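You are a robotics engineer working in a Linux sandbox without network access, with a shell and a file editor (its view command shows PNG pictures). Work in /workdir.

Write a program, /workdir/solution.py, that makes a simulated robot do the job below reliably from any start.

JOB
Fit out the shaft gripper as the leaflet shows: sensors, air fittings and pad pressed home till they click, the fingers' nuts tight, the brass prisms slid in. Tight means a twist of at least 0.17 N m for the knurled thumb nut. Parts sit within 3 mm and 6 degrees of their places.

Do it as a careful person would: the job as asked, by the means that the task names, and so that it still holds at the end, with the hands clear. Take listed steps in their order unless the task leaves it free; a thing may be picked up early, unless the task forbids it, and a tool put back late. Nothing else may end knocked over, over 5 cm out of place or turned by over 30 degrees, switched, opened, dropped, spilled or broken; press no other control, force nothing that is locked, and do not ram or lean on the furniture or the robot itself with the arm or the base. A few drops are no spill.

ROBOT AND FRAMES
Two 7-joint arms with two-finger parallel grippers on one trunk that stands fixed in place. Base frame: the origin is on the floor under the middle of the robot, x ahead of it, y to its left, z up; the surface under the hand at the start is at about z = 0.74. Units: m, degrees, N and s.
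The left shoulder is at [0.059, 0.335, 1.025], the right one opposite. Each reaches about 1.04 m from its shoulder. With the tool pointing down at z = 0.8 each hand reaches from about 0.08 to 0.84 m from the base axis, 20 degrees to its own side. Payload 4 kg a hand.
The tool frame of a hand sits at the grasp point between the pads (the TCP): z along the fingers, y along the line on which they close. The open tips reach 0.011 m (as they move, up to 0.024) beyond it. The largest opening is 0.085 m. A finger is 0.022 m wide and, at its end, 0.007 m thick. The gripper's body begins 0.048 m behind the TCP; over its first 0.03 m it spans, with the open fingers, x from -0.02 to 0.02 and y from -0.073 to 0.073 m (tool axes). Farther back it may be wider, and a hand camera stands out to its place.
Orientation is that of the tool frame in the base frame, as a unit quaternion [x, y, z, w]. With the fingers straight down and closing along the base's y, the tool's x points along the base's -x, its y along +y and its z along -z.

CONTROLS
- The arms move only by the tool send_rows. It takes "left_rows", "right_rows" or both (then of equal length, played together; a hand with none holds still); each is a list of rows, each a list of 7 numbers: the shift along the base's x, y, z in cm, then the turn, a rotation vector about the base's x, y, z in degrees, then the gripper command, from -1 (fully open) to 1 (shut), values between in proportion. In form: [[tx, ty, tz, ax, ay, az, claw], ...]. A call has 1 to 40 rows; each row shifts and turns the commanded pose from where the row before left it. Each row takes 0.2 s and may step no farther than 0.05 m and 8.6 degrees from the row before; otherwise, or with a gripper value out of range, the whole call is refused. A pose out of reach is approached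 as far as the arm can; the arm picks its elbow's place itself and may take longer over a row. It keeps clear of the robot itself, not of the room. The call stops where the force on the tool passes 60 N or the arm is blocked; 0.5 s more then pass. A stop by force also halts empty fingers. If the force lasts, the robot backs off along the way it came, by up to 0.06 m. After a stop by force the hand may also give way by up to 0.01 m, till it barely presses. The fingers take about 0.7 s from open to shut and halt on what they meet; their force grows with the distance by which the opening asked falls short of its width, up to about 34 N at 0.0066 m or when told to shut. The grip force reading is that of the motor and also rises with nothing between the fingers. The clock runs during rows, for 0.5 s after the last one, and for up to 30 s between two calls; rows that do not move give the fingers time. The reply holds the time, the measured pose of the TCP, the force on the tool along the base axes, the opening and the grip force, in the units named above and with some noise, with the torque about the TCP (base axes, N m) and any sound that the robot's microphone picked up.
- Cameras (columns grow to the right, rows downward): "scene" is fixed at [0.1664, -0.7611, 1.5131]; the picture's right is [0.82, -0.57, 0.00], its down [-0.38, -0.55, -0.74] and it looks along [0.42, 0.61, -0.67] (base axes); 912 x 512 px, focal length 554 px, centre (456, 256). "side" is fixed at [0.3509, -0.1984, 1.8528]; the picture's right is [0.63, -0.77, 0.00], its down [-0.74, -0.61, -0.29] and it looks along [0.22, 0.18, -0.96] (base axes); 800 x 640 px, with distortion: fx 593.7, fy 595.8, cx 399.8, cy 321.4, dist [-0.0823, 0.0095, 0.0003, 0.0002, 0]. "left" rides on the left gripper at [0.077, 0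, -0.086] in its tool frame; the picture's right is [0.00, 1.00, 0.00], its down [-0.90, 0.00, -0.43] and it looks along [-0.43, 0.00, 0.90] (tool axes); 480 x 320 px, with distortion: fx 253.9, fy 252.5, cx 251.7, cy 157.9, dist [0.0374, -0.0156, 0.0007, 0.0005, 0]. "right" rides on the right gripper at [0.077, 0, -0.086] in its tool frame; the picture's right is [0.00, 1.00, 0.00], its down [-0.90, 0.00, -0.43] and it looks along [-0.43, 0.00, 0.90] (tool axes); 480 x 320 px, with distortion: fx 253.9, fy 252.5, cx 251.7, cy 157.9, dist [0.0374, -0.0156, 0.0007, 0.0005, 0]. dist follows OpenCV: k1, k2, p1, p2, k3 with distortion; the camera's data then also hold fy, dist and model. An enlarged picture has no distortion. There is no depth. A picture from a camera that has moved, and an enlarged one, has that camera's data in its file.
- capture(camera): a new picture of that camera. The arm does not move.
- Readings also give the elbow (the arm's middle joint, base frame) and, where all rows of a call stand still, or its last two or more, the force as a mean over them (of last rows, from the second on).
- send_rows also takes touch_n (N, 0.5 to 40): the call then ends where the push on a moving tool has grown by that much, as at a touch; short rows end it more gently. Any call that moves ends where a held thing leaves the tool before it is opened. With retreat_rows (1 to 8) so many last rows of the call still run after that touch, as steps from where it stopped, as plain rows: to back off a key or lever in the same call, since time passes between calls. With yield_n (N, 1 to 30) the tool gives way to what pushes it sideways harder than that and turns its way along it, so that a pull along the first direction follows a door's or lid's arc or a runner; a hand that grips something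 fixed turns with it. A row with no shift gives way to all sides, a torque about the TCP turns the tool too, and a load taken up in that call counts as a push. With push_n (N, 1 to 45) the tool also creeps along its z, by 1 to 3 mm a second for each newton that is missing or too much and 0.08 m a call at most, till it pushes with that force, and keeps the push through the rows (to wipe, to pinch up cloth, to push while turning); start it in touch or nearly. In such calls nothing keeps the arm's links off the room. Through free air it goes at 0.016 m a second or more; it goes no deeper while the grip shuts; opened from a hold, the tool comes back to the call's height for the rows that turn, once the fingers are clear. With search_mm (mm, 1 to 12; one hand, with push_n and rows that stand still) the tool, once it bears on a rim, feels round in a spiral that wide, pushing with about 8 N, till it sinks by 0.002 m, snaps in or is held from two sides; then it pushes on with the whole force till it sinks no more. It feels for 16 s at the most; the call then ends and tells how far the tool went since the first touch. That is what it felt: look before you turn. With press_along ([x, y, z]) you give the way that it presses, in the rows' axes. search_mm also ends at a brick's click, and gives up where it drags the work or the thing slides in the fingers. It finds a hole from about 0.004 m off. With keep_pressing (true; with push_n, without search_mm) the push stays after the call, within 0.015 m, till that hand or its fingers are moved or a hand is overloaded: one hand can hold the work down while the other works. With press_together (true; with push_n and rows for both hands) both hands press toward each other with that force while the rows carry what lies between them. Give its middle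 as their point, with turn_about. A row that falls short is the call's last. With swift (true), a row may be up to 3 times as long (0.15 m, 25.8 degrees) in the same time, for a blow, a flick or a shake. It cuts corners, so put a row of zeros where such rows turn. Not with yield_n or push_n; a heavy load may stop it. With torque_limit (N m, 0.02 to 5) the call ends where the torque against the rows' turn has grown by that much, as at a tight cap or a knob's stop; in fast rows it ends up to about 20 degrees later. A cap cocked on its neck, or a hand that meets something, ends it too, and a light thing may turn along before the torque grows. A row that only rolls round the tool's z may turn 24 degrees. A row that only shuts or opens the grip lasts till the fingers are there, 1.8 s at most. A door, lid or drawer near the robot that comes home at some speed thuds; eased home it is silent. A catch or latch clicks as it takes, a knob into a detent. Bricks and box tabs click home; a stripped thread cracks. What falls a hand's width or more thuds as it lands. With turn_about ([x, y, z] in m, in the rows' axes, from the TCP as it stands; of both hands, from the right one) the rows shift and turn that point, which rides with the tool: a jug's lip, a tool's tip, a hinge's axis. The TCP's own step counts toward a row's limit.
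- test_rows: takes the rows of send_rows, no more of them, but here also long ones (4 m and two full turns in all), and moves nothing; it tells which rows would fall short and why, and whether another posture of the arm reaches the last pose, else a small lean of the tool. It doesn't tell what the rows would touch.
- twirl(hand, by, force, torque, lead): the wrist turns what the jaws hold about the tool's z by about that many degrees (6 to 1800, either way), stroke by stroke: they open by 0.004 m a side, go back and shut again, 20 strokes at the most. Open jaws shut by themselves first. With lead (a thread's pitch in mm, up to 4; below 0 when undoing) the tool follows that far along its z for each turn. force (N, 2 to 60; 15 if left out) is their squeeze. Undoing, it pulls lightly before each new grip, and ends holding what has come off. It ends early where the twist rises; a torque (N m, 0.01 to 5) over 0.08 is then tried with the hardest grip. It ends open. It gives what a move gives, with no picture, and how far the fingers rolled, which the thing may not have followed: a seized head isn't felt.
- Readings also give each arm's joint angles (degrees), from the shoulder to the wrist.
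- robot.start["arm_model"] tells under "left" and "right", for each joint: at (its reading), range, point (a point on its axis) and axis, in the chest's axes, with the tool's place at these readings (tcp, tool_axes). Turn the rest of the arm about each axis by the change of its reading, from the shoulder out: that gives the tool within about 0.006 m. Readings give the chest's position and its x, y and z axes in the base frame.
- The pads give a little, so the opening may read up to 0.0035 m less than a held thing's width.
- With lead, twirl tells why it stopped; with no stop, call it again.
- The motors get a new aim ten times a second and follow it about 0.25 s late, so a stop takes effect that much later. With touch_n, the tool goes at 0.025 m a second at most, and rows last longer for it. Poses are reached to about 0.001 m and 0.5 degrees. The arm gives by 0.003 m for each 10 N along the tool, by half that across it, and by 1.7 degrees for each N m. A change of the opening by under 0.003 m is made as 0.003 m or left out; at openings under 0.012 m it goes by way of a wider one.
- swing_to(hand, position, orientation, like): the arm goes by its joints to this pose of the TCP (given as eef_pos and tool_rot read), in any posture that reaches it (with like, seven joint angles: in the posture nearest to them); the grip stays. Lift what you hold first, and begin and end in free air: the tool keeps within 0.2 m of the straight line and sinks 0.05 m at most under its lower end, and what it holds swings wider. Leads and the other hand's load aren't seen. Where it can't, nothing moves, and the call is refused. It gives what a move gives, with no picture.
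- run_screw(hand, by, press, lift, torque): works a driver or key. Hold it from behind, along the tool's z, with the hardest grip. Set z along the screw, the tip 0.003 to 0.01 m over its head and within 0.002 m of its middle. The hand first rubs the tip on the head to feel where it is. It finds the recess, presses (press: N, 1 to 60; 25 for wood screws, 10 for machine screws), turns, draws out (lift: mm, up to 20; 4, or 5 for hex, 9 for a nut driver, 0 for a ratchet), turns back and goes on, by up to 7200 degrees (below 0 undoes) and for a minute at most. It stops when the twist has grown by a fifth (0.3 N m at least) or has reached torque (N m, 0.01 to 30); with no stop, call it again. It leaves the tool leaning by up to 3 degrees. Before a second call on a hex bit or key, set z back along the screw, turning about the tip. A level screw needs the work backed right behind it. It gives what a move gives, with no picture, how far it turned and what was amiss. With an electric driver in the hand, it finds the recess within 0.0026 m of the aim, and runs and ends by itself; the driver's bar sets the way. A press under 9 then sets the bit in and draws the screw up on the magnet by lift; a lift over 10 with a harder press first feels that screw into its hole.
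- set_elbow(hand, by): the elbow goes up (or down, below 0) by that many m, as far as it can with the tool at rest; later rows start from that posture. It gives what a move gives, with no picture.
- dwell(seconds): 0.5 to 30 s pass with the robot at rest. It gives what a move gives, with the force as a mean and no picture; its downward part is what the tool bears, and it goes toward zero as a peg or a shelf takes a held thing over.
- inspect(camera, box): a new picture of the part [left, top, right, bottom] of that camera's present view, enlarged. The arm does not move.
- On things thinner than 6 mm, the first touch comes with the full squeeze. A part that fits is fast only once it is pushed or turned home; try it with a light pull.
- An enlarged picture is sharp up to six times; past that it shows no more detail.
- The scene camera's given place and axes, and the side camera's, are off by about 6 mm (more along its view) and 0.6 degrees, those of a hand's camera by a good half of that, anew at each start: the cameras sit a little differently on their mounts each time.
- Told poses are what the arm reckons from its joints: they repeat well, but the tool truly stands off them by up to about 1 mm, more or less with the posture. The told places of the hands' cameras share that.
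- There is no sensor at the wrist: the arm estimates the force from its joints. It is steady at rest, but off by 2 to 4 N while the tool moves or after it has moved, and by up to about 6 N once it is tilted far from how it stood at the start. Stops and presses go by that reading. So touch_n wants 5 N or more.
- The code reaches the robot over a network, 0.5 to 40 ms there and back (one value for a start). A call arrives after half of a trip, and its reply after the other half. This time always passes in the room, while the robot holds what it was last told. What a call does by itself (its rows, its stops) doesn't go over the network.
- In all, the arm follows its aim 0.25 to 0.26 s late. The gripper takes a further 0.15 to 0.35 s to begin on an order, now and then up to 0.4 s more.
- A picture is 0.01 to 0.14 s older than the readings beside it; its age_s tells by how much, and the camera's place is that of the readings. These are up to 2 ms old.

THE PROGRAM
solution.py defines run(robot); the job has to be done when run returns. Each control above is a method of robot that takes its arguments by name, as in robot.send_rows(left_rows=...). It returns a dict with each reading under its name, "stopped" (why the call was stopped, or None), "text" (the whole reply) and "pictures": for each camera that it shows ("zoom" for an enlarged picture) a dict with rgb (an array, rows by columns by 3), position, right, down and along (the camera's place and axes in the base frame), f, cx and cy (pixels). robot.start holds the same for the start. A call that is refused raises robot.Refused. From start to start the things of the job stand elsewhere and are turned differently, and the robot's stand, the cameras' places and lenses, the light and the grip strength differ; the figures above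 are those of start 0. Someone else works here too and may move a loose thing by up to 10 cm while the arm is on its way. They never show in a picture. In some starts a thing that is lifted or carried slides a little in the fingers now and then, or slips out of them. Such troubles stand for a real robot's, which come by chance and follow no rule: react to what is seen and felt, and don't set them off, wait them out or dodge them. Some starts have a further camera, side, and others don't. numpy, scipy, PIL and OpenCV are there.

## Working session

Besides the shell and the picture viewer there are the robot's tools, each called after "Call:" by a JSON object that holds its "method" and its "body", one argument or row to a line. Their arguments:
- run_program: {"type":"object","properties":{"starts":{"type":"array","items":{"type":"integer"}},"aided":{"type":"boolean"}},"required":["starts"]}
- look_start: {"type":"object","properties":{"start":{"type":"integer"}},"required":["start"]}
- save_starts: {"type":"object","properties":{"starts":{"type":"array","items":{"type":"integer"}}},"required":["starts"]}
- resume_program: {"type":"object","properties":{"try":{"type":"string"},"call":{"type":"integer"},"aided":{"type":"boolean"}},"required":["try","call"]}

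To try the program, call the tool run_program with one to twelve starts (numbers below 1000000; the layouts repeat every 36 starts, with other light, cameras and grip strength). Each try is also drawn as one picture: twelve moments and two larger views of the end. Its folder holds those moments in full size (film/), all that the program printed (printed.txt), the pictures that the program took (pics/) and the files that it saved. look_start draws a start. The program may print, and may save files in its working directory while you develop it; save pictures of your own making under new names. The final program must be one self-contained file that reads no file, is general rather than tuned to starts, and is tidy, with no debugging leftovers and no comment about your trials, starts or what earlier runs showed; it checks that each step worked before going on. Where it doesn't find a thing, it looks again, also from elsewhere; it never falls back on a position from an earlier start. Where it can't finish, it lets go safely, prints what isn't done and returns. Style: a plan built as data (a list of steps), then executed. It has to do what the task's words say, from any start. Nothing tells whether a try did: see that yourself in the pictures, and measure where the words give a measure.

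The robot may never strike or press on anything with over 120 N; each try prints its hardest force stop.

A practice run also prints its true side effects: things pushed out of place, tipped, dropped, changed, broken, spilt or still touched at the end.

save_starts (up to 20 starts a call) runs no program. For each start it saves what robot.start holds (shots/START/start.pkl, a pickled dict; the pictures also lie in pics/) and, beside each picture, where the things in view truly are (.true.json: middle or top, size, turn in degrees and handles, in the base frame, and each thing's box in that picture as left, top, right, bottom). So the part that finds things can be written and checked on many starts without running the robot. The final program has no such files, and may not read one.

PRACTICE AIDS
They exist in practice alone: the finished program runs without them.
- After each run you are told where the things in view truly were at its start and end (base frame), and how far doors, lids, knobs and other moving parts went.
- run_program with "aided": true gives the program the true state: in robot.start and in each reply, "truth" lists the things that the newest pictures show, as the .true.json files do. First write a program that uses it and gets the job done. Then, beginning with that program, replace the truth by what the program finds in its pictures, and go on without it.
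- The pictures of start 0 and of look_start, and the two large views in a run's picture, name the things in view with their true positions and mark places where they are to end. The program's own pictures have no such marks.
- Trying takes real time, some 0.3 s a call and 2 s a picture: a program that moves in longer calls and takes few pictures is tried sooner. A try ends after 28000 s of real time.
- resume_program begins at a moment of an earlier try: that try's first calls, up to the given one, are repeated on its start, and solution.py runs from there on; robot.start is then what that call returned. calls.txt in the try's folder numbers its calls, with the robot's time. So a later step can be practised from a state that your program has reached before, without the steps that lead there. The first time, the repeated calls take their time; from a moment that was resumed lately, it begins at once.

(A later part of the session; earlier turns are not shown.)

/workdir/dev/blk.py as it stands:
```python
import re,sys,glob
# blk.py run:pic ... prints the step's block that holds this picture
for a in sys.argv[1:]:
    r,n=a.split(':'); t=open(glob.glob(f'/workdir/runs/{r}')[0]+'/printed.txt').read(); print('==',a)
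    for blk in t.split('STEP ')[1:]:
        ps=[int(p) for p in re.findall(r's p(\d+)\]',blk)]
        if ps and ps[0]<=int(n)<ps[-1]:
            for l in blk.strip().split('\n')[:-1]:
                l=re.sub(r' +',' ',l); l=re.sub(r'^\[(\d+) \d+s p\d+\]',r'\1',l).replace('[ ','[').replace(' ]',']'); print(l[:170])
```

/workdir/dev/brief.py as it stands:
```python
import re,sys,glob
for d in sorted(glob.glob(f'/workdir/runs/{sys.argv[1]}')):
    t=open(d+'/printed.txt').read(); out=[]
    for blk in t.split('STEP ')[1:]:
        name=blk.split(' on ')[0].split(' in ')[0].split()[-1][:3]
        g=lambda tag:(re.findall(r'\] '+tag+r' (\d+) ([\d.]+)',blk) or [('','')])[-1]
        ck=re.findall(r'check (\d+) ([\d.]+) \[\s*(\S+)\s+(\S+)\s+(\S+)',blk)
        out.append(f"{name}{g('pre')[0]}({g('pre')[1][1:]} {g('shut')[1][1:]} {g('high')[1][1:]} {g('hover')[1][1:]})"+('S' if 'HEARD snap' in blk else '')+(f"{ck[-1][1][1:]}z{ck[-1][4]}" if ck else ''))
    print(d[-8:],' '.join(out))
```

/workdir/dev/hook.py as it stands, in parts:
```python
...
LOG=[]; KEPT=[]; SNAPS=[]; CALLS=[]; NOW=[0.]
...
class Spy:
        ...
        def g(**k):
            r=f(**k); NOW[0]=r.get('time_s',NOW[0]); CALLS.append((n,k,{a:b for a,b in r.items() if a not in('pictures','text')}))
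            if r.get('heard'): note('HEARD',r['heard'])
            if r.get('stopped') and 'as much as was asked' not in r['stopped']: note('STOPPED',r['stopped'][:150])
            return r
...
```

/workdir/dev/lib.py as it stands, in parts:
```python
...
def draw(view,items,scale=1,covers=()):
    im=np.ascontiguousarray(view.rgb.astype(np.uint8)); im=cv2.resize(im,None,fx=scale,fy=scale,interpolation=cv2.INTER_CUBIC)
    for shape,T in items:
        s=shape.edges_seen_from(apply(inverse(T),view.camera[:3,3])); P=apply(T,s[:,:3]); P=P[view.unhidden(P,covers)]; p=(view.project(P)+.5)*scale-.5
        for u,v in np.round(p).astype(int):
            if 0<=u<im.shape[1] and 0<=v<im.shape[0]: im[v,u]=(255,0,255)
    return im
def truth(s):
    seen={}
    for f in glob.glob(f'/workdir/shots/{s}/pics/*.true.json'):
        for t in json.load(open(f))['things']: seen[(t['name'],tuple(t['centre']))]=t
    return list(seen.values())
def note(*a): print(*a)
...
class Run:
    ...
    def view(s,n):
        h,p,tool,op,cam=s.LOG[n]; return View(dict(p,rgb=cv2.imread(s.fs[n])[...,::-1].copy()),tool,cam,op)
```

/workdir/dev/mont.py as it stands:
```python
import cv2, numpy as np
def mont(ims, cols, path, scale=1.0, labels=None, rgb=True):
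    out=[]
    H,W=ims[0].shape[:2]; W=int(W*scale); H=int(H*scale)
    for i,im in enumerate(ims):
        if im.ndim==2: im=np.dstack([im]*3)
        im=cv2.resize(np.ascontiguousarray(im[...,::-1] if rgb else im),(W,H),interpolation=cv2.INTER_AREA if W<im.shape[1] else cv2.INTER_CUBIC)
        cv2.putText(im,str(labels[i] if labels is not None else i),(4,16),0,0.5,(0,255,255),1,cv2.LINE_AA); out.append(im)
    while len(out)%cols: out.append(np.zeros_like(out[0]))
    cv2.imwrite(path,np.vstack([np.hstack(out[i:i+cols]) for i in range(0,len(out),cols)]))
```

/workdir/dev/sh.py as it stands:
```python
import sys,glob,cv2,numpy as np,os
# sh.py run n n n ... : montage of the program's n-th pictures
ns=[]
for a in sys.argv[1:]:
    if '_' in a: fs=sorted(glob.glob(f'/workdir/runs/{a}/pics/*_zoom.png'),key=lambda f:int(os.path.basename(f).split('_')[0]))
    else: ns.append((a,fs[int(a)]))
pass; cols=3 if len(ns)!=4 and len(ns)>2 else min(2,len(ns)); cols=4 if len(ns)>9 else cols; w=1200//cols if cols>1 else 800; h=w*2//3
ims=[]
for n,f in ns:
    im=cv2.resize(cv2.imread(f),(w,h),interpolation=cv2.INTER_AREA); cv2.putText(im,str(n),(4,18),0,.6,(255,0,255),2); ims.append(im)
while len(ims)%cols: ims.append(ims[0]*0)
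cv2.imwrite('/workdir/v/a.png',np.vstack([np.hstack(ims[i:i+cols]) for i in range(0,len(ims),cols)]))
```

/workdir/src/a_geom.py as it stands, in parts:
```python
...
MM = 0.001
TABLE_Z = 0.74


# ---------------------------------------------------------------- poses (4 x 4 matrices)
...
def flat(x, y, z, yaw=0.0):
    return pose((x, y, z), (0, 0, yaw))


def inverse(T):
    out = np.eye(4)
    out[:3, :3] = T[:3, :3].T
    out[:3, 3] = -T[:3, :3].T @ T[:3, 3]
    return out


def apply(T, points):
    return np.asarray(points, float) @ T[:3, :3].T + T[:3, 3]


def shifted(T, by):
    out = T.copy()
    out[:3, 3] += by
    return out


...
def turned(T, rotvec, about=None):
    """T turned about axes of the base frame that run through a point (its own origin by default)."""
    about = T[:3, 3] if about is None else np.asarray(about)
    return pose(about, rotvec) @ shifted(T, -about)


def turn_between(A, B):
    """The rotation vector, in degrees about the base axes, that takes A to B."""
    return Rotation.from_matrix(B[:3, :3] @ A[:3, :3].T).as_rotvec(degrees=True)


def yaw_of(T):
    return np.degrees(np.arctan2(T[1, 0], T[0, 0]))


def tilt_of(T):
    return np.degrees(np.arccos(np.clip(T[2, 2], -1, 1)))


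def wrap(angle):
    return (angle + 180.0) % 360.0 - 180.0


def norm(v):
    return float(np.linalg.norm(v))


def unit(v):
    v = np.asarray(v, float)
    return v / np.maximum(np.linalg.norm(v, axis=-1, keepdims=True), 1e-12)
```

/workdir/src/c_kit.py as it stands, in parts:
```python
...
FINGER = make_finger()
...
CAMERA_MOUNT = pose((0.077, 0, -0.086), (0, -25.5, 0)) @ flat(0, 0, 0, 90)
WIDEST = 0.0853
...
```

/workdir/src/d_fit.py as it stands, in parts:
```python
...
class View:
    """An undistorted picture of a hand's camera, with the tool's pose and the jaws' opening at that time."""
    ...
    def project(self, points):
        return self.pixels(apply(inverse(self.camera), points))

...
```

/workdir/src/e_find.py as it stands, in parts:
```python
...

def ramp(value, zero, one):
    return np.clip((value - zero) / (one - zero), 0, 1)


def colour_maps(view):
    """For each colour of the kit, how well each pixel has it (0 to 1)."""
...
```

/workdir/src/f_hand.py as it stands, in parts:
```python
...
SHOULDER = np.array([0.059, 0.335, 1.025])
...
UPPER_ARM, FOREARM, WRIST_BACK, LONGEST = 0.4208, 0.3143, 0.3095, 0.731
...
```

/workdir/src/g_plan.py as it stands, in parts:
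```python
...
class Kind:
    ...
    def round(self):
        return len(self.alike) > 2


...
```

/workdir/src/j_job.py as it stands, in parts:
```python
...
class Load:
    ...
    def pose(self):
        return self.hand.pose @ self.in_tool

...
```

View /workdir/start0/pics/000_scene.png

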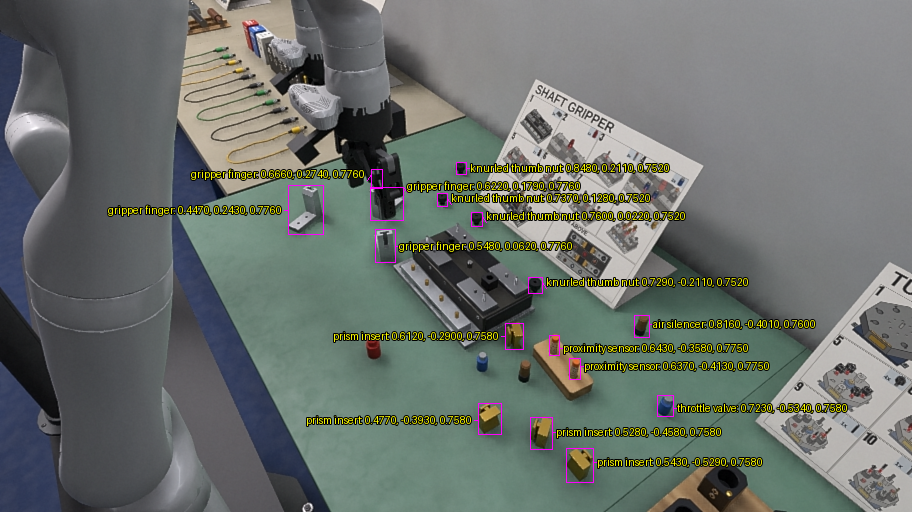

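View /workdir/v/a.png

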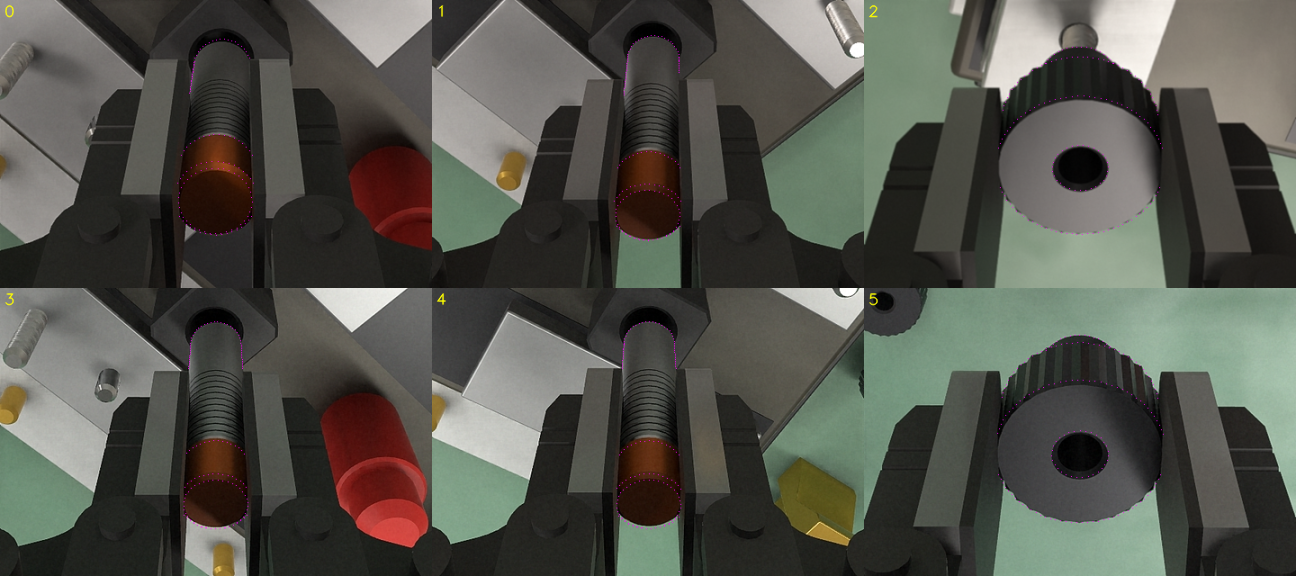

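```bash
cd /workdir/dev && cat > t_keys.py <<'E'
from lib import *
from collections import Counter
c=Counter(); st=Counter()
for d in sorted(glob.glob('/workdir/runs/013*')):
    C=pickle.load(open(d+'/log.pkl','rb'))[4]
    for n,(f,k,r) in enumerate(C):
        for a,b in r.items():
            if not a.startswith(('left_','right_','chest')): c[(f,a[:90],str(b)[:60] if a not in('time_s','stopped') and not isinstance(b,(int,float,list)) else '')]+=1
        if r.get('stopped'): st[r['stopped'][:170]]+=1
        if r.get('stopped') and 'left the tool' in r['stopped']:
            h='left' if 'left_rows' in k else 'right'
            prev=[x for x in C[:n] if x[0]=='send_rows'][-1][2]
            print(d[-8:],n+1,prev[h+'_eef_pos'],prev[h+'_opening'],'->',r[h+'_eef_pos'],r['time_s']-prev['time_s'],r[h+'_opening'],r.get('heard'))
for k,v in c.most_common(22): print(v,k)
for k,v in st.most_common(): print(v,k)
S=pickle.load(open('../shots/0/start.pkl','rb')); print(S['arm_model']['left']); print(cv2.imread(Run('013_start2').fs[5]).shape)
E
python t_keys.py | cut -c1-1500
```

```text
_start12 493 [0.4835, -0.2677, 0.7837] 0.0299 -> [0.4828, -0.2687, 0.8978] 1.3999999999999773 0.0 None
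3_start9 263 [0.6079, -0.4974, 0.7821] 0.0168 -> [0.5921, -0.3495, 0.9105] 2.4000000000000057 0.0 thud
1683 ('send_rows', 'stopped', '')
1683 ('send_rows', 'time_s', '')
1444 ('inspect', 'stopped', '')
995 ('send_rows', "right joints allow a turn about the tool's z of", '')
688 ('send_rows', "left joints allow a turn about the tool's z of", '')
88 ('inspect', '1.01 times; it has an f, cx and cy of its own', '')
45 ('inspect', '6.06 times; it has an f, cx and cy of its own', '')
43 ('send_rows', 'heard', 'snap')
38 ('inspect', '6.05 times; it has an f, cx and cy of its own', '')
34 ('inspect', '6.04 times; it has an f, cx and cy of its own', '')
30 ('inspect', '6.03 times; it has an f, cx and cy of its own', '')
28 ('twirl', 'stopped', '')
28 ('twirl', 'time_s', '')
28 ('twirl', 'fingers rolled', '')
28 ('twirl', 'strokes', '')
25 ('inspect', '6.07 times; it has an f, cx and cy of its own', '')
24 ('inspect', '5.96 times; it has an f, cx and cy of its own', '')
22 ('inspect', '6.08 times; it has an f, cx and cy of its own', '')
21 ('inspect', '6.02 times; it has an f, cx and cy of its own', '')
21 ('inspect', '6.01 times; it has an f, cx and cy of its own', '')
20 ('inspect', '2.38 times; it has an f, cx and cy of its own', '')
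20 ('send_rows', 'stopped in row 6 (left hand)', 'the force on the tool changed by as much as was asked; the c')
20 stopped in row 6 (left hand): the force on the tool changed by as much as was asked; the commanded pose now lies on the row's line, as far along as the tool got
17 stopped in row 3 (right hand): the force on the tool changed by as much as was asked; the commanded pose now lies on the row's line, as far along as the tool got
12 stopped in row 5 (right hand): the force on the tool changed by as much as was asked; the commanded pose now lies on the row's line, as far along as the tool got
11 stopped in row 4 (right hand): the force on the tool changed by as much as was asked; the commanded pose now lies on the row's line, as far along as the tool got
8 stopped in row 9 (right hand): the force on the tool changed by as much as was asked; the commanded pose now lies on the row's line, as far along as the tool got
7 the twist at the wrist rose to the torque asked for
7 stopped in row 3 (left hand): the force on the tool changed by as much as was asked; the commanded pose now lies on the row's line, as far along as the tool got
6 stopped in row 4 (left hand): the force on the tool changed by as much as was asked; the commanded pose now lies on the row's line, as far along as the tool got
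4 stopped in row 9 (left hand): the force on the tool changed by as much as was asked; the commanded pose now lies on the row's line, as far along as the tool got
2 stopped in row 5 (left hand): the force on the tool changed by as much as was asked; the commanded pose now lies on the row's line, as far along as the tool got
1 stopped in row 6 (right hand): the force on the tool changed by as much as was asked; the commanded pose now lies on the row's line, as far along as the tool got
1 stopped in row 4 (right hand): the held thing left the tool; the commanded pose is now the measured one
1 stopped in row 8 (right hand): the held thing left the tool; the commanded pose is now the measured one
{'at': [-6.02, 32.52, -43.22, 80.3, 22.29, 75.88, 141.87], 'range': [[-175.0, 175.0], [-126.0, 126.0], [-175.0, 175.0], [2.0, 145.0], [-175.0, 175.0], [-117.0, 117.0], [-175.0, 175.0]], 'point': [[0.06, 0.33, -0.1284], [0.0594, 0.3353, 0.0], [0.1712, 0.3535, 0.1774], [0.2805, 0.3604, 0.3571], [0.4364, 0.2307, 0.3086], [0.5172, 0.1672, 0.2828], [0.517, 0.167, 0.1153]], 'axis': [[0.0, 0.0, -1.0], [-0.1048, 0.9945, 0.0], [0.5346, 0.0564, 0.8432], [0.4978, 0.7853, -0.3681], [0.7632, -0.5983, -0.2441], [0.6169, 0.7871, -0.0003], [-0.0003, -0.0001, -1.0]], 'slides': [False, False, False, False, False, False, False], 'tcp': [0.517, 0.167, -0.0267], 'tool_axes': [[-1.0, -0.0007, 0.0003], [-0.0007, 1.0, -0.0001], [-0.0003, -0.0001, -1.0]]}
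(320, 480, 3)
```

```bash
cd /workdir/dev && cat > t_post.py <<'E'
from lib import *
def posture(side,tools):
    shoulder=SHOULDER*(1,side,1)
    along, up = tools[..., :3, 2], np.array([0, 0, 1.0])
    to_wrist = tools[..., :3, 3] - WRIST_BACK * along - shoulder
    span, way = np.linalg.norm(to_wrist, axis=-1), unit(to_wrist)
    cosine = np.clip((FOREARM ** 2 + span ** 2 - UPPER_ARM ** 2) / (2 * FOREARM * span), -1, 1)[..., None]
    forearm = cosine * way - np.sqrt(1 - cosine ** 2) * unit(up - way * way[..., 2:])
    upper=unit(to_wrist-FOREARM*forearm)
    ang=lambda a,b:np.degrees(np.arccos(np.clip((a*b).sum(-1),-1,1)))
    across=unit(np.cross(up,way))
    j5=np.degrees(np.arctan2((along*across).sum(-1),(along*np.cross(across,forearm)).sum(-1)))
    roll = np.degrees(np.arctan2((forearm * tools[..., :3, 1]).sum(-1), (forearm * tools[..., :3, 0]).sum(-1)))
    return np.stack([-side*np.degrees(np.arctan2(way[...,1],way[...,0])),ang(up,upper),0*j5,ang(upper,forearm),side*j5,ang(forearm,along),side*roll],-1)
from collections import Counter
c=Counter()
for d in sorted(glob.glob('/workdir/runs/013*')):
    C=pickle.load(open(d+'/log.pkl','rb'))[4]; last=None
    for n,(f,k,r) in enumerate(C):
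        for a,b in r.items():
            if not a.startswith(('left_','right_','chest')) and 'times' not in a and a not in('time_s','stopped','heard','fingers rolled','strokes') and 'allow' not in a and 'stopped in' not in a: c[(f,a[:90],str(b)[:110])]+=1
        if f!='send_rows' or d[-2:] not in('t5',): continue
        h='left' if 'left_rows' in k else 'right'
        T=pose(r[h+'_eef_pos']); T[:3,:3]=Rotation.from_quat(r[h+'_tool_rot']).as_matrix()
        if (last is None or norm(last-T[:3,3])>.15) and (T[2,2]>-.98 or n%4==0):
            print(n,h[0],T[:3,3],round(180-tilt_of(T)),np.round(r[h+'_joint angles']).astype(int),np.round(posture(1 if h=='left' else -1,T)).astype(int),r[h+'_ft_torque']); last=T[:3,3]
for k,v in c.most_common(8): print(v,k)
print(r)
E
python t_post.py | cut -c1-900
```

```text
4 l [0.63  0.072 0.961] 0 [ 10  54 -44  47  34  89 115] [  25   49    0   47    0   85 -130] [-0.03, 0.09, -0.02]
60 l [0.68 0.45 1.02] 0 [-23  55 -50  33  40 101 167] [-11  49   0  35   0  96 180] [-0.02, 0.03, 0.01]
84 r [0.621 0.064 0.96 ] 4 [ 27  59 -35  31  30  90 110] [  35   57    0   30    0   89 -119] [0.17, -0.2, -0.02]
92 r [ 0.42  -0.121  1.06 ] 0 [ -9  24 -58  85  21  82 130] [  31   15    0   86    0   79 -149] [-0.01, 0.13, 0.01]
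128 r [ 0.67  -0.248  0.82 ] 0 [  0  55 -18  64  16  63  -2] [ 8 53  0 64  0 62 -7] [0.18, -0.03, 0.03]
140 r [0.632 0.07  0.837] 0 [ 30  68 -22  31  21  82   4] [ 35  67   0  30   0  82 -10] [-0.01, -0.05, 0.07]
160 r [ 0.74  -0.171  0.797] 10 [  5  61 -18  56  18  55  -4] [13 60  0 56 -1 54 -6] [0.18, -0.06, 0.15]
172 r [0.63  0.131 0.847] 10 [ 32  64 -22  40  21  68  -1] [39 63  0 39 -1 68 -7] [-0.12, -0.2, 0.17]
184 r [ 0.744 -0.226  0.837] 0 [  4  67 -18  34  17  81   4] [ 9 66  0 33  0 81 -9] [-0.16, -0.12, 0.01]
188 r [0.631 0.008 0.918] 0 [ 24  58 -22  38  19  86   7] [ 31  57   0  37   0  85 -14] [-0.06, -0.17, -0.01]
216 r [0.55  0.095 0.815] 0 [ 35  59 -15  54  14  68 -33] [41 59  0 53  0 68 26] [0.23, -0.17, 0.09]
233 r [ 0.885 -0.226  0.823] 25 [  2  71 -15  31  12  54   6] [  6  71   0  31  -4  54 -11] [0.07, -0.17, 0.04]
239 r [0.543 0.046 0.901] 25 [ 49  37   4  87  24  40 -63] [47 38  0 86 28 42 66] [0.06, -0.28, -0.01]
260 l [ 0.404 -0.17   0.831] 0 [53 52 -5 66  4 62  2] [56 52  0 65  0 63 -4] [-0.33, -0.22, -0.06]
272 l [0.55  0.145 0.827] 0 [ 26  42  10  88  -8  50 -14] [21 42  0 88  0 50 21] [-0.1, 0.08, 0.07]
288 r [ 0.5   -0.129  0.832] 0 [  8  41 -26  95  22  49 -13] [25 38  0 95  0 47 -5] [0.01, -0.22, 0.1]
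324 l [0.665 0.112 0.894] 0 [ 25  54  14  50 -11  78 -15] [20 54  0 48  0 78 21] [-0.16, 0.11, 0.0]
332 l [0.663 0.557 0.858] 0 [-14  56  18  53 -15  73   5] [-20  55   0  53   0  72   3] [-0.14, 0.11, -0.05]
344 l [0.668 0.028 0.892] 1 [ 30  61  12  34 -10  86 -23] [27 62  0 32  0 86 27] [-0.07, 0.18, -0.08]
352 l [0.519 0.349 0.808] 0 [ 20  41  34 104 -31  45 -81] [ -2  38   0 102   0  40 109] [-0.16, -0.03, -0.03]
364 l [0.596 0.112 0.903] 0 [ 27  43  11  70  -8  68 -16] [22 43  0 69  0 68 23] [-0.21, -0.03, -0.03]
368 l [0.383 0.309 0.848] 5 [ 11  23   9 121  -4  41  15] [  5  23   0 121   1  41  -8] [-0.24, -0.09, -0.12]
372 l [0.595 0.028 0.959] 5 [ 19  45 -27  59  22  76 137] [  31   43    0   59    2   74 -148] [-0.25, 0.25, -0.04]
392 l [0.667 0.163 0.867] 0 [15 53 -1 57  1 71 59] [ 16  53   0  56   0  71 -59] [-0.06, -0.08, -0.17]
408 l [0.414 0.151 0.833] 0 [ 23  30  -4 113   4  38  -1] [ 27  30   0 112   0  38  -2] [-0.07, 0.13, 0.03]
420 l [0.667 0.089 0.916] 1 [  29   56   22   43  -18   84 -104] [ 22  56   0  41   0  84 112] [-0.34, 0.08, -0.03]
428 l [ 0.614 -0.159  0.782] 10 [ 46  69   8  37  -2  66 -35] [44 70  0 35  6 67 38] [-0.04, 0.09, -0.08]
440 l [0.666 0.053 0.914] 10 [ 15  54 -14  48   2  75  66] [ 21  53   0  47  -9  75 -72] [0.03, 0.01, -0.07]
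468 r [ 0.599 -0.35   0.783] 0 [  8  48  17  86 -16  48 -87] [ -1  48   0  86   0  46 101] [0.25, -0.22, 0.05]
480 r [0.595 0.051 0.914] 1 [ 28  56 -22  43  18  83  47] [ 35  55   0  42  -1  82 -54] [0.2, -0.16, -0.04]
16 ('capture', 'taken', '')
3 ('send_rows', 'left hand out of reach, approached as far as the arm can', 'row 1 (row 1: joint 1 at its end (1 is at the shoulder); short by 0.02 m and 0.0 degrees)')
2 ('send_rows', 'left hand out of reach, approached as far as the arm can', 'row 1 (row 1: the arm would meet the other arm; short by 0.035 m and 0.0 degrees)')
1 ('send_rows', 'right hand out of reach, approached as far as the arm can', 'row 6 (row 6: joint 6 at its end (1 is at the shoulder); short by 0.024 m and 0.0 degrees)')
1 ('send_rows', 'right hand out of reach, approached as far as the arm can', 'row 1 (row 1: joint 6 at its end (1 is at the shoulder); short by 0.019 m and 0.0 degrees)')
1 ('send_rows', 'left hand out of reach, approached as far as the arm can', 'row 11 (row 11: the arm would meet the other arm; short by 0.007 m and 0.0 degrees)')
1 ('send_rows', 'left hand out of reach, approached as far as the arm can', 'row 1 (row 1: the arm would meet the other arm; short by 0.027 m and 0.0 degrees)')
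1 ('send_rows', 'left hand out of reach, approached as far as the arm can', 'row 2 (row 2: the arm would meet the other arm; short by 0.005 m and 0.0 degrees)')
{'stopped': None, '3.39 times; it has an f, cx and cy of its own': ''}
```

```bash
cd /workdir/dev && python brief.py '013_start[25]' | cut -c1-900; grep -h -A1 "twirl" ../runs/013_start2/printed.txt | cut -c1-330; python - <<'E'
import pickle,numpy as np
for s in (2,5,9,12):
  C=pickle.load(open(f'/workdir/runs/013_start{s}/log.pkl','rb'))[4]
  print(s,[(n+1,r['fingers rolled'],r[k['hand']+'_ft_torque'][2]) for n,(f,k,r) in enumerate(C) if f=='twirl'])
E
grep -h "body" ../runs/013_start2/printed.txt | tail -12 | cut -c1-100
```

```text
3_start2 pad104(.78 .79 .88 .9)S.9z1.5 sen111(.75 .47 .4 .45)S.88z0.8 sen118(.8 .41 .35 .32)S.83z0.7 val125(.88 .7 .7 .68)S.76z0.6 val132(.84 .79 .73 .77)S.87z0. sil139(.84 .68 .72 .74)S.83z0.4 sil146(.84 .72 .79 .67)S.85z0.3 fin153(.73 .75 .84 .87).79z0.6 fin160(.82 .8 .84 .86).32z-3.4 fin167(.83 .82 .87 .8).79z0.1 fin174(.74 .76 .82 .78).83z0.4 nut181(.7 .69 .66 .61).75z-0.2 pri192(.86 .71 .77 .77).79z0.5 pri199(.88 .87 .85 .81).9z-1.3 pri206(.82 .74 .74 .75).78z-0.7
3_start5 pad107(.81 .78 .82 .83)S.9z1.4 sen114(.82 .33 .38 .39)S.81z0.7 sen121(.81 .25 .34 .34)S.85z0.8 val128(.82 .77 .69 .7)S.7z0.3 val135(.88 .74 .78 .76)S.89z0.3 sil142(.83 .81 .71 .74)S.77z-0.2 sil149(.81 .75 .71 .75)S.83z0.4 fin156(.68 .67 .8 .8).74z-0.1 fin163(.82 .77 .81 .78).79z0.4 fin170(.81 .78 .83 .78).79z-0.1 fin177(.84 .82 .76 .76).79z0.7 nut184(.71 .71 .62 .56).71z-0.4 pri195(.93 .87 .81 .8).87z-1.2 pri202(.88 .91 .9 .89).91z0.4 pri209(.89 .86 .86 .85).91z-1.5 pri216(.83 .76 .72 .74).72z-0.1
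[434 497s p187] twirl [ 0.3 -0.3  3.6 -0.6  0.6  0.2] [-0.4  1.4 -0.4] 0.0367 ['time_s: 496.6', 'fingers rolled: 720.0', 'strokes: 6'] 53.4
[435 497s p188] check 187 0.58 [ 0.1 -0.1  3.7  0.2 -0.6  0. ] ['snap']
[436 558s p188] twirl [ 0.   0.8  1.7 -1.   1.3 -0.3] [-0.2  0.1 -0.4] 0.0376 ['time_s: 558.2', 'fingers rolled: 720.0', 'strokes: 6'] 54.6
[437 558s p189] check 188 0.58 [ 0.1 -0.3  1.9  0.2 -0.4  0. ] ['snap']
[438 618s p189] twirl [ 0.4  0.2 -0.4 -1.7  1.7 -0.1] [ 1.   0.5 -0.5] 0.0376 ['time_s: 617.6', 'fingers rolled: 720.0', 'strokes: 6'] 55.0
[439 618s p190] check 189 0.56 [ 0.4 -0.2 -0.2  0.2 -0.8  0. ] ['snap']
--
[440 630s p190] twirl [  0.2  -0.1  -0.4  -1.8   1.4 -14.8] [-0.5  0.3 -0.7] 0.0376 ['time_s: 629.9', 'fingers rolled: 2.0', 'strokes: 2', 'stopped: the twist at the wrist rose to the torque asked for'] 68.2
[441 630s p191] check 190 0.67 [ 0.3 -0.4 -0.5  0.1 -0.9  0. ] ['snap']
2 [(434, 720.0, -0.19), (436, 720.0, -0.11), (438, 720.0, -0.07), (440, 2.0, -0.1)]
5 [(398, 720.0, 0.1), (400, 720.0, -0.08), (402, 720.0, 0.01), (404, 11.0, 0.06)]
9 [(383, 720.0, 0.11), (385, 720.0, 0.22), (387, 720.0, 0.16), (389, 11.0, 0.11)]
12 [(389, 720.0, -0.11), (391, 720.0, -0.02), (393, 720.0, -0.02), (395, 27.0, -0.11)]
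[393 385s p171] body 170 0.78 [-0.2  0.2  0.   0.   0.   0. ]
[396 387s p173] body 172 0.76 [0.1 0.  0.  0.  0.  0.1]
[411 410s p178] body 177 0.83 [ 0.2 -0.5  0.   0.   0.  -0.1]
[414 412s p180] body 179 0.79 [-0.1  0.4  0.   0.   0.   0. ]
[428 432s p185] body 184 0.83 [-0.1 -0.4  0.   0.   0.   0.1]
[431 434s p187] body 186 0.6 [ 0.  -0.3  0.   0.   0.  -0.1]
[453 648s p196] body 195 0.75 [-0.5  0.1  0.   0.   0.  -0.1]
[456 650s p198] body 197 0.63 [0.  0.1 0.  0.  0.  0. ]
[471 674s p203] body 202 0.85 [-1.   0.2  0.   0.   0.   0.1]
[474 676s p205] body 204 0.79 [ 0.4 -0.3  0.   0.   0.   0. ]
[488 696s p210] body 209 0.85 [-0.1  0.   0.   0.   0.   0. ]
[491 698s p212] body 211 0.75 [ 0.1 -0.4  0.   0.   0.   0.1]
```

```bash
cd /workdir && python dev/blk.py 013_start2:162 | cut -c1-140; cp -r src src_013; cat > src/f_hand.py <<'E'


# ---------------------------------------------------------------- one arm with its camera

UP = np.array([0.0, 0.0, 1.0])
DOWN = pose(rotvec=(0, 180, 0))
SHOULDER = np.array([0.059, 0.335, 1.025])
ROW_SHIFT, ROW_TURN, MOST_ROWS = 0.04, 8.0, 38
UPPER_ARM, FOREARM, WRIST_BACK, LONGEST = 0.4208, 0.3143, 0.3095, 0.731
MOST_BEND, MOST_ROLL, MOST_LEAN = 108.0, 182.0, 72.0


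class Trouble(Exception):
    """An attempt at a step did not work out."""


def pointing_down(x, y, z, yaw=0.0):
    """A tool pose with the jaws straight down; at yaw 0 the camera looks away from the robot."""
    return flat(x, y, z, yaw) @ DOWN


def lean_and_yaw(T):
    """Splits a tool pose into a lean from straight down (a rotation vector) and a yaw."""
    lean = unit(np.cross(-UP, T[:3, 2])) * angle_between(-UP, T[:3, 2])
    return lean, yaw_of(pose(rotvec=-lean) @ T @ DOWN)


class Hand:
    def __init__(self, robot, name):
        self.robot, self.name = robot, name
        self.side = 1 if name == "left" else -1
        self.shoulder = SHOULDER * (1, self.side, 1)
        self.lens = robot.capture(camera=name)["pictures"][name]
        self.mount_error = np.eye(4)
        self.claw = -1.0
        self.sounds = []
        self.shunned = []       # tool poses at which something went wrong
        self.read(robot.start)

    def read(self, reply):
        self.pose = pose(reply[self.name + "_eef_pos"])
        self.pose[:3, :3] = Rotation.from_quat(reply[self.name + "_tool_rot"]).as_matrix()
        self.opening = reply[self.name + "_opening"]
        self.force = np.array(reply[self.name + "_wrist_force"])
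        self.torque = np.array(reply[self.name + "_ft_torque"])
        self.joints = np.array(reply[self.name + "_joint angles"])
        if reply.get("heard"):
            self.sounds.append(str(reply["heard"]))
        return reply

    @property
    def camera_in_tool(self):
        return CAMERA_MOUNT @ self.mount_error

    @property
    def clicks(self):
        return sum("snap" in sound or "click" in sound for sound in self.sounds)

    # -- what it can reach

    def to_wrist(self, tools):
        return tools[..., :3, 3] - WRIST_BACK * tools[..., :3, 2] - self.shoulder

    def posture(self, tools):
        """The seven joint angles, with the elbow on top, for a tool pose or an array of them."""
        x, y, z = (tools[..., :3, i] for i in range(3))
        to_wrist = self.to_wrist(tools)
        span, way = np.linalg.norm(to_wrist, axis=-1, keepdims=True), unit(to_wrist)
        across = unit(np.cross(UP, way))
        cosine = np.clip((FOREARM ** 2 + span ** 2 - UPPER_ARM ** 2) / (2 * FOREARM * span), -1, 1)
        forearm = cosine * way + np.sqrt(1 - cosine ** 2) * np.cross(across, way)
        upper_arm = unit(to_wrist - FOREARM * forearm)
        swing, twist, roll = self.side * np.degrees(np.arctan2(
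            [-way[..., 1], dot(z, across), -dot(forearm, y)],
            [way[..., 0], dot(z, np.cross(across, forearm)), dot(forearm, x)]))
        return np.array([swing, angle_between(UP, upper_arm), 0 * swing, angle_between(upper_arm, forearm),
                         twist, angle_between(forearm, z), roll])

    def effort(self, tools, lift):
        """How awkward each of an array of tool poses is; infinite where it, or a lift from it, is out of reach."""
        to_wrist, lean = self.to_wrist(tools), angle_between(-UP, tools[..., :3, 2])
        span, stretch = np.sort(np.linalg.norm([to_wrist, to_wrist + lift * UP], axis=-1), axis=0)
        able = (stretch < LONGEST) & (span > 0.27) & (lean < MOST_LEAN) & (np.abs(tools[..., 2, 1]) < 0.45)
        tools, lean = tools[able], lean[able]
        twist, bend, roll = np.abs(self.posture(tools)[4:])
        cost = (0.25 * lean + 10 * ramp(lean, 45, 65) + 40 * np.abs(tools[:, 2, 1])
                + 15 * ramp(stretch[able], LONGEST - 0.016, LONGEST) ** 2 + roll / 60 + 30 * ramp(roll, 135, 165)
                + 30 * ramp(bend, 30, 15) + 30 * ramp(bend, MOST_BEND - 10, MOST_BEND) + 30 * ramp(twist, 95, 125))
        for T in self.shunned:
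            cost += 15 * ((np.abs(tools - T) < (0.35, 0.35, 0.35, 0.02)).all((1, 2)))
        efforts = np.full(able.shape, np.inf)
        efforts[able] = np.where((bend < MOST_BEND) & (twist < 125), cost, np.inf)
        return efforts

    def eased(self, T):
        """The pose, tipped outward and shifted toward the shoulder as far as it takes to be in reach."""
        outward = unit(self.to_wrist(T) * (1, 1, 0))
        leans = (turned(T, np.cross(outward, UP) * lean) for lean in range(0, 90, 2))
        T = next((L for L in leans if self.posture(L)[5] < MOST_BEND), T)
        to_wrist = self.to_wrist(T)
        excess = norm(to_wrist[:2]) - np.sqrt(max(LONGEST ** 2 - to_wrist[2] ** 2, 0.01))
        return shifted(T, -max(excess, 0) * outward)

    def viewpoint(self, point, distance, roll):
        """A pose that points at a point from a distance, leaning no more than the reach asks for.

        roll is the last joint's angle: at 0 the camera looks toward the shoulder, at 180 away from it.
        """
        outward = unit((point - self.shoulder) * (1, 1, 0))
        T = pointing_down(*(point + distance * UP), np.degrees(np.arctan2(*outward[1::-1])) + 180 - self.side * roll)
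        leans = (turned(T, np.cross(outward, UP) * lean, point) for lean in range(0, 60, 2))
        return next((L for L in leans if norm(self.to_wrist(L)) < LONGEST - 0.015), self.eased(T))

    # -- moving

    def send(self, steps, **options):
        """Plays steps of (shift in m, turn in degrees) with the present grip; tells why they ended early, if they did."""
        rows = [[float(v) for v in (*(np.array(s[:3]) * 100), *s[3:], self.claw)] for s in steps]
        reply = self.read(self.robot.send_rows(**{self.name + "_rows": rows}, **options))
        return reply["stopped"] or next((f"{key}: {reply[key]}" for key in reply if "out of reach" in key), None)

    def hold_still(self, rows=2):
        self.send([np.zeros(6)] * rows)

    def path(self, goals, pace):
        """For each goal, the poses that lead to it, turning the way round that the last joint allows."""
        legs, here, roll = [], self.pose, self.joints[6]
        for goal in goals:
            (lean0, yaw0), (lean1, yaw1) = lean_and_yaw(here), lean_and_yaw(goal)
            roll += wrap(self.posture(goal)[6] - self.posture(here)[6] + self.side * (yaw1 - yaw0))
            turn = min((wrap(yaw1 - yaw0) + k * 360 for k in (-1, 0, 1)),
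                       key=lambda t: abs(t) + 30 * max(abs(roll - self.side * t) - MOST_ROLL, 0))
            roll = np.clip(roll - self.side * turn, -175, 175)
            start, way = here[:3, 3], goal[:3, 3] - here[:3, 3]
            n = int(np.ceil(max(norm(way) / pace, np.hypot(turn, norm(lean1 - lean0)) / ROW_TURN) - 1e-4))
            legs.append([turned(pointing_down(*(start + s * way), yaw0 + s * turn), lean0 + s * (lean1 - lean0))
                         for s in np.linspace(0, 1, n + 1)])
            here = goal
        return legs

    def steps_through(self, goals, pace=ROW_SHIFT, turn_pace=8.5):
        steps = []
        for leg in self.path(goals, pace):
            for here, there in zip(leg, leg[1:]):
                step = np.r_[there[:3, 3] - here[:3, 3], turn_between(here, there)]
                pieces = int(norm(step[3:]) / turn_pace) + 1
                steps += [step / pieces] * pieces
        return steps

    def move(self, *goals):
        steps = self.steps_through(goals)
        while steps:
            now, steps = steps[:MOST_ROWS], steps[MOST_ROWS:]
            stop = self.send(now + ([] if steps else [np.zeros(6)] * 2))
            if stop:
                raise Trouble(f"the {self.name} arm stopped: {stop}")

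    def settle_at(self, goal):
        """Goes to a goal nearby and corrects what it missed it by."""
        for _ in range(3):
            self.move(goal)
            if norm((self.pose - goal)[:2, 3]) < 0.4 * MM:
                break

    def swing(self, goal):
        """Goes to a goal high over the bench by the joints, which brings the elbow back on top."""
        self.read(self.robot.swing_to(hand=self.name, position=goal[:3, 3].tolist(), like=self.posture(goal).tolist(),
                                      orientation=Rotation.from_matrix(goal[:3, :3]).as_quat().tolist()))

    def feel(self, goal, touch=6.0):
        """Goes straight toward a goal until something is touched; tells how far above it the tool is then."""
        self.send(self.steps_through([goal], 0.005)[:MOST_ROWS] or [np.zeros(6)], touch_n=touch)
        return self.pose[2, 3] - goal[2, 3]

    def press(self, force, deepest, free):
        """Pushes straight down, giving way sideways, till a click, the force or the depth, and lets up again.

        free is the force reading in free air.
        """
        start, sent, clicks = self.pose[:3, 3], np.zeros(3), self.clicks
        inward = unit((self.shoulder - start) * (1, 1, 0))
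        for _ in range(30):
            felt = self.force - free
            if felt[2] > (min(force, 10) if self.clicks > clicks else force) or self.pose[2, 3] < deepest:
                break
            down = 2.5 * MM * ramp(norm(felt[:2]), 5, 2)
            step = np.r_[np.clip(felt[:2] * 0.2 * MM, -MM, MM), -down] + 0.12 * down * inward
            if self.send([np.r_[step, 0, 0, 0]]):
                return
            sent += step
        note("press", np.round((self.pose[:3, 3] - start) * 1000, 1), self.force - free)
        self.send([np.r_[self.pose[:3, 3] - start - sent, 0, 0, 0] / 3] * 3)

    def set_opening(self, opening, wait=True):
        self.claw = float(np.clip(1 - 2 * opening / WIDEST, -1, 1))
        if wait:
            self.hold_still(1)

    # -- looking

    def look(self, points=None, margin=0.0):
        """A picture enlarged round points of the base frame; with none, the whole view."""
        height, width = self.lens["rgb"].shape[:2]
        size = np.array([width, height], float)
        middle, half = size / 2, size / 2
        if points is not None:
            seen = apply(inverse(self.pose @ self.camera_in_tool), np.atleast_2d(points))
            depth = np.maximum(seen[:, 2:], 0.03)
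            pixels = self.lens["f"] * seen[:, :2] / depth + (self.lens["cx"], self.lens["cy"])
            rim = self.lens["f"] * margin / depth
            low, high = (pixels - rim).min(0), (pixels + rim).max(0)
            half = size / 2 * np.clip(((high - low) / size).max(), 1 / 6, 1)
            middle = np.clip((low + high) / 2, half, size - half)
        frame = [int(round(v)) for v in (*(middle - half), *(middle + half))]
        picture = self.robot.inspect(camera=self.name, box=frame)["pictures"]["zoom"]
        return View(picture, self.pose, self.camera_in_tool, self.opening)
E
python - <<'E'
import re
p='/workdir/src/a_geom.py'; s=open(p).read()
s=s.replace('''def tilt_of(T):
    return np.degrees(np.arccos(np.clip(T[2, 2], -1, 1)))
''','''def tilt_of(T):
    return angle_between(UP, T[:3, 2])
''')
s=s.replace("TABLE_Z = 0.74\n","TABLE_Z = 0.74\nUP = np.array([0.0, 0.0, 1.0])\n")
s+='''

def dot(a, b):
    return (a * b).sum(-1)


def angle_between(a, b):
    return np.degrees(np.arctan2(np.linalg.norm(np.cross(a, b), axis=-1), dot(a, b)))


def ramp(value, zero, one):
    return np.clip((value - zero) / (one - zero), 0, 1)
'''
open(p,'w').write(s)
p='/workdir/src/e_find.py'; s=open(p).read()
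s=s.replace('''def ramp(value, zero, one):
    return np.clip((value - zero) / (one - zero), 0, 1)


''','')
open(p,'w').write(s)
p='/workdir/src/f_hand.py'; s=open(p).read()
s=s.replace("UP = np.array([0.0, 0.0, 1.0])\n","")
open(p,'w').write(s)
E
rm -f v/a.png; cd dev; python sh.py 013_start2 163 164 165 166
```

```text
== 013_start2:162
finger on the back right slide
334 take left cost 1 lean 0 0.02 [0.526 0.268 0.74]
337 pre 160 0.82 [0.1 -0.8 0.1 0. 0. 0.4]
341 shut 161 0.8 [-0.1 0.2 0.2] 0.81 [0. 0.1 0.5 0. -0.1 -0.1] 0.0199
343 high 162 0.84 [0.1 0. 0.1] 0.85 [0.2 -0.1 0.3 0.1 -0.1 -0.1] 0.0199
344 body 163 0.69 [0. 0.8 0. 0. 0. 0.]
346 hover 164 0.86 [0. 0. 0.1] 0.86 [0. -0.1 0.2 0.1 0. 0.] 0.0199
347 body 165 0.76 [0. -0.9 0. 0. 0. -0.1]
348 miss [-18.1 34.7 59. 0.3 0.2 0.4] [-0.4 0.8 -0.8]
349 at [-17.4 33.2 78.9 0.3 0.2 0.4] [-1.4 0.7 -1.4]
350 press [-0.5 0.1 -2.5] [0.1 0. -2.3] [0. 0.1 -0.8] []
351 press [-0.7 0.3 -5.] [-0.7 0.4 -4.9] [0.8 -0.2 -0.9] []
352 press [-0.9 0.3 -7.5] [-0.5 0.3 -7.3] [1.4 -0.2 -0.7] []
353 press [-0.8 0.4 -10.] [-0.5 0.3 -10.7] [0.8 0.1 -1.3] []
354 press [-1. 0.6 -12.5] [-0.4 0.5 -11.9] [0.9 0. -0.8] []
355 press [-1.1 0.7 -15.] [-1.6 0.9 -14.8] [1. -0.2 -0.6] []
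356 press [-1.1 0.8 -17.5] [-1.5 0.8 -17.3] [0.8 -0.5 -0.7] []
357 press [-1.2 0.8 -20.] [-1.4 0.8 -20.1] [0.7 -1.4 0.1] []
358 press [-1.4 0.6 -22.5] [-1.3 0.8 -20.4] [0.7 -1.2 0.1] []
359 press [-1.5 0.5 -25.] [-1.4 0.8 -21.] [0.6 -1.3 0.2] []
360 press [-1.7 0.4 -27.5] [-1.3 0.8 -20.9] [0.7 -1.2 0.2] []
361 press [-1.8 0.3 -30.] [-1.3 0.8 -20.9] [0.7 -1.3 0.2] []
362 press [-1.9 0.2 -32.5] [-1.3 0.8 -20.9] [0.8 -1.3 0.1] []
363 press [-2. 0. -35.] [-1.3 0.8 -20.9] [0.7 -1.1 0.1] []
364 press [-2.2 -0.1 -37.5] [-1.3 0.8 -20.9] [0.7 -1.2 0.2] []
365 press [-2.3 -0.2 -40.] [-1.3 0.8 -20.9] [0.7 -1.2 0.1] []
366 press [-2.4 -0.3 -42.5] [-1.3 0.8 -20.9] [0.8 -1.2 0.1] []
367 press [-2.5 -0.4 -45.] [-1.3 0.8 -20.9] [0.7 -1.2 0.2] []
368 press [-2.7 -0.5 -47.5] [-1.3 0.8 -20.9] [0.6 -1.4 0.1] []
369 press [-2.8 -0.7 -50.] [-1.3 0.8 -20.9] [0.7 -1.2 0.2] []
370 press [-3. -0.8 -52.5] [-1.3 0.8 -20.9] [0.7 -1.3 0.1] []
371 press [-3.1 -0.9 -55.] [-1.3 0.8 -20.9] [0.8 -1.2 0.1] []
372 press [-3.2 -1.1 -57.5] [-1.3 0.8 -20.9] [0.7 -1.4 0.1] []
373 press [-3.3 -1.2 -60.] [-1.3 0.8 -20.9] [0.7 -1.2 0.1] []
374 press [-3.5 -1.3 -62.5] [-1.3 0.8 -20.9] [0.7 -1.3 0.1] []
375 press [-3.6 -1.5 -65.] [-1.3 0.8 -20.9] [0.7 -1.3 0.2] []
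376 press [-3.7 -1.6 -67.5] [-1.3 0.8 -20.9] [0.7 -1.3 0.1] []
377 press [-3.9 -1.7 -70.] [-1.3 0.8 -20.9] [0.6 -1.2 0.2] []
378 press [-4. -1.8 -72.5] [-1.3 0.8 -20.9] [0.7 -1.4 0.1] []
379 press [-4.2 -2. -75.] [-1.3 0.8 -20.9] [0.7 -1.3 0.1] []
380 pressed [-17.5 34.8 85.1 0.3 0.2 0.3] [-0.7 -0.5 -1.9]
383 check 166 0.32 [-1.4 -1.7 -3.4 -0.3 0.9 0.3] ['snap']
```

```bash
cd /workdir/dev && cat > t_false.py <<'E'
from lib import *
import re
ims=[];lab=[]
for d in sorted(glob.glob('/workdir/runs/0*')):
    if not os.path.exists(d+'/printed.txt'): continue
    s=int(d.split('start')[1]); t=open(d+'/printed.txt').read()
    rows=re.findall(r'p(\d+)\]\s+(finger|prism|pad|throttle valve|silencer|thumb nut) \[\s*(\S+)\s+(\S+)\s+\S+\s*\] ([\d.]+)',t)
    if not rows: continue
    tr=[x for x in truth(s%36)]
    nm={'finger':'finger','prism':'insert','throttle valve':'valve','silencer':'silencer','thumb nut':'nut','pad':'pad'}
    good=[];bad=[]
    for p,k,x,y,sc in rows:
        if k=='pad': continue
        ok=any(nm[k] in q['name'] and np.hypot(q['centre'][0]-float(x),q['centre'][1]-float(y))<.004 for q in tr)
        (good if ok else bad).append((float(sc),k[:6],int(p)-1,float(x),float(y)))
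    print(d[-11:],len(rows),'good',[g[:3] for g in sorted(good)[:3]],'bad',sorted(bad)[::-1][:3])
E
python t_false.py
```

```text
013_start10 83 good [(0.62, 'thumb ', 24), (0.66, 'thumb ', 49), (0.7, 'thumb ', 23)] bad [(0.84, 'silenc', 62, 0.539, -0.43), (0.78, 'thrott', 16, 0.448, -0.066), (0.64, 'finger', 99, 0.831, -0.149)]
013_start12 78 good [(0.68, 'thumb ', 23), (0.77, 'thumb ', 22), (0.78, 'thumb ', 24)] bad [(0.87, 'silenc', 63, 0.587, -0.341), (0.84, 'silenc', 19, 0.763, -0.32), (0.77, 'thrott', 17, 0.497, -0.106)]
/013_start2 85 good [(0.1, 'finger', 29), (0.11, 'finger', 9), (0.72, 'thumb ', 23)] bad [(0.83, 'thrott', 16, 0.579, -0.218), (0.82, 'silenc', 64, 0.857, -0.349), (0.54, 'finger', 50, 0.818, 0.153)]
/013_start4 83 good [(0.66, 'thumb ', 25), (0.68, 'thumb ', 58), (0.69, 'thumb ', 52)] bad [(0.82, 'silenc', 21, 0.686, -0.257), (0.79, 'thrott', 17, 0.558, -0.189), (0.53, 'finger', 41, 0.982, 0.703)]
/013_start5 89 good [(0.69, 'finger', 9), (0.69, 'prism', 13), (0.72, 'prism', 14)] bad [(0.83, 'silenc', 24, 0.402, -0.169), (0.7, 'thrott', 39, 0.892, -0.224), (0.44, 'finger', 77, 0.797, -0.001)]
/013_start8 75 good [(0.15, 'finger', 22), (0.72, 'prism', 52), (0.73, 'prism', 53)] bad [(0.91, 'silenc', 58, 0.377, -0.228), (0.79, 'thrott', 66, 0.68, -0.356), (0.46, 'finger', 87, 0.813, -0.167)]
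/013_start9 83 good [(0.74, 'thumb ', 17), (0.75, 'prism', 54), (0.79, 'finger', 9)] bad [(0.92, 'silenc', 91, 0.608, -0.497), (0.83, 'thrott', 56, 0.556, -0.377), (0.64, 'finger', 98, 0.829, -0.168)]
```

```bash
cd /workdir/dev && grep finger ../runs/013_start10/printed.txt | head -50 | awk '$NF>0.3' | cut -c1-70 | head -12; python - <<'E'
from lib import *
print([t['centre'] for t in truth(10) if 'finger' in t['name']])
R=Run('013_start10')
for n,(h,p,tool,op,cam) in enumerate(R.LOG[:110]):
    v=R.view(n)
    for t in truth(10):
        if 'finger' in t['name'] and t['centre'][0]>.74 and (np.abs(v.project(t['centre'])-v.centre)<(240,160)).all(): print(n,t['centre'],round(v.f),v.project(t['centre']).round())
E
```

```text
[17 20s p8]    finger [0.433 0.052 0.74 ] 0.72
[18 20s p9]    finger [0.524 0.171 0.74 ] 0.81
[19 20s p10]    finger [0.632 0.234 0.74 ] 0.75
[75 55s p57]    finger [ 0.836 -0.123  0.74 ] 0.42
[76 55s p58]    finger [ 0.833 -0.124  0.74 ] 0.41
[88 62s p69]    finger [ 0.831 -0.184  0.74 ] 0.33
[89 62s p70]    finger [ 0.927 -0.033  0.74 ] 0.46
[90 62s p71]    finger [0.821 0.107 0.74 ] 0.48
[91 62s p72]    finger [ 0.83  -0.184  0.74 ] 0.33
[92 62s p73]    finger [ 0.883 -0.063  0.74 ] 0.42
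[121 75s p100]    finger [ 0.831 -0.149  0.74 ] 0.64
[123 75s p102] FOUND [('pad', 1), ('sensor', 2), ('throttle valve', 2)
[[0.725, 0.149, 0.776], [0.524, 0.169, 0.776], [0.632, 0.232, 0.776], [0.433, 0.051, 0.776]]
```

```bash
cd /workdir/dev && rm -f ../v/a.png; python - <<'E'
from lib import *
R=Run('013_start10'); P=np.array([0.725,0.149,0.776]); ims=[];lab=[]
for n,(h,p,tool,op,cam) in enumerate(R.LOG[:102]):
    v=R.view(n)
    if (np.abs(v.project(P)-v.centre)<(240,160)).all():
        print(n,round(v.f),v.project(P).round())
        if n>=5 and len(ims)<4: ims.append(v.rgb.astype(np.uint8)); lab.append(n)
v=R.view(99); ims.append(draw(v,[(FINGER,[T for k,T,s in R.SNAPS[0]['loose'] if k=='finger'][-1])])); lab.append(99)
v=R.view(5); ims.append((colour_maps(v)['metal']*255).astype(np.uint8)); lab.append('metal')
mont(ims,3,'../v/a.png',.85,lab)
E
```

```text
0 256 [185. 247.]
1 256 [400. 236.]
2 314 [337. 281.]
3 465 [400. 155.]
4 295 [ 75. 237.]
6 256 [265. 250.]
27 256 [271. 133.]
28 526 [558. 125.]
29 604 [641. -38.]
30 1481 [  15. -585.]
31 1376 [ 164. -383.]
32 1384 [ 422. -413.]
33 1503 [ 461. -294.]
34 1505 [1245. -275.]
35 1505 [1302. -327.]
36 1532 [ 261. -623.]
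37 1476 [1171. -212.]
38 1528 [ 321. -533.]
39 1514 [ 125. -576.]
40 1533 [1287. -280.]
41 1525 [ 494. -220.]
42 1540 [-145. -685.]
43 256 [15. 96.]
48 256 [ 46. 226.]
51 311 [469. 149.]
55 256 [390. 252.]
67 256 [451. 137.]
```

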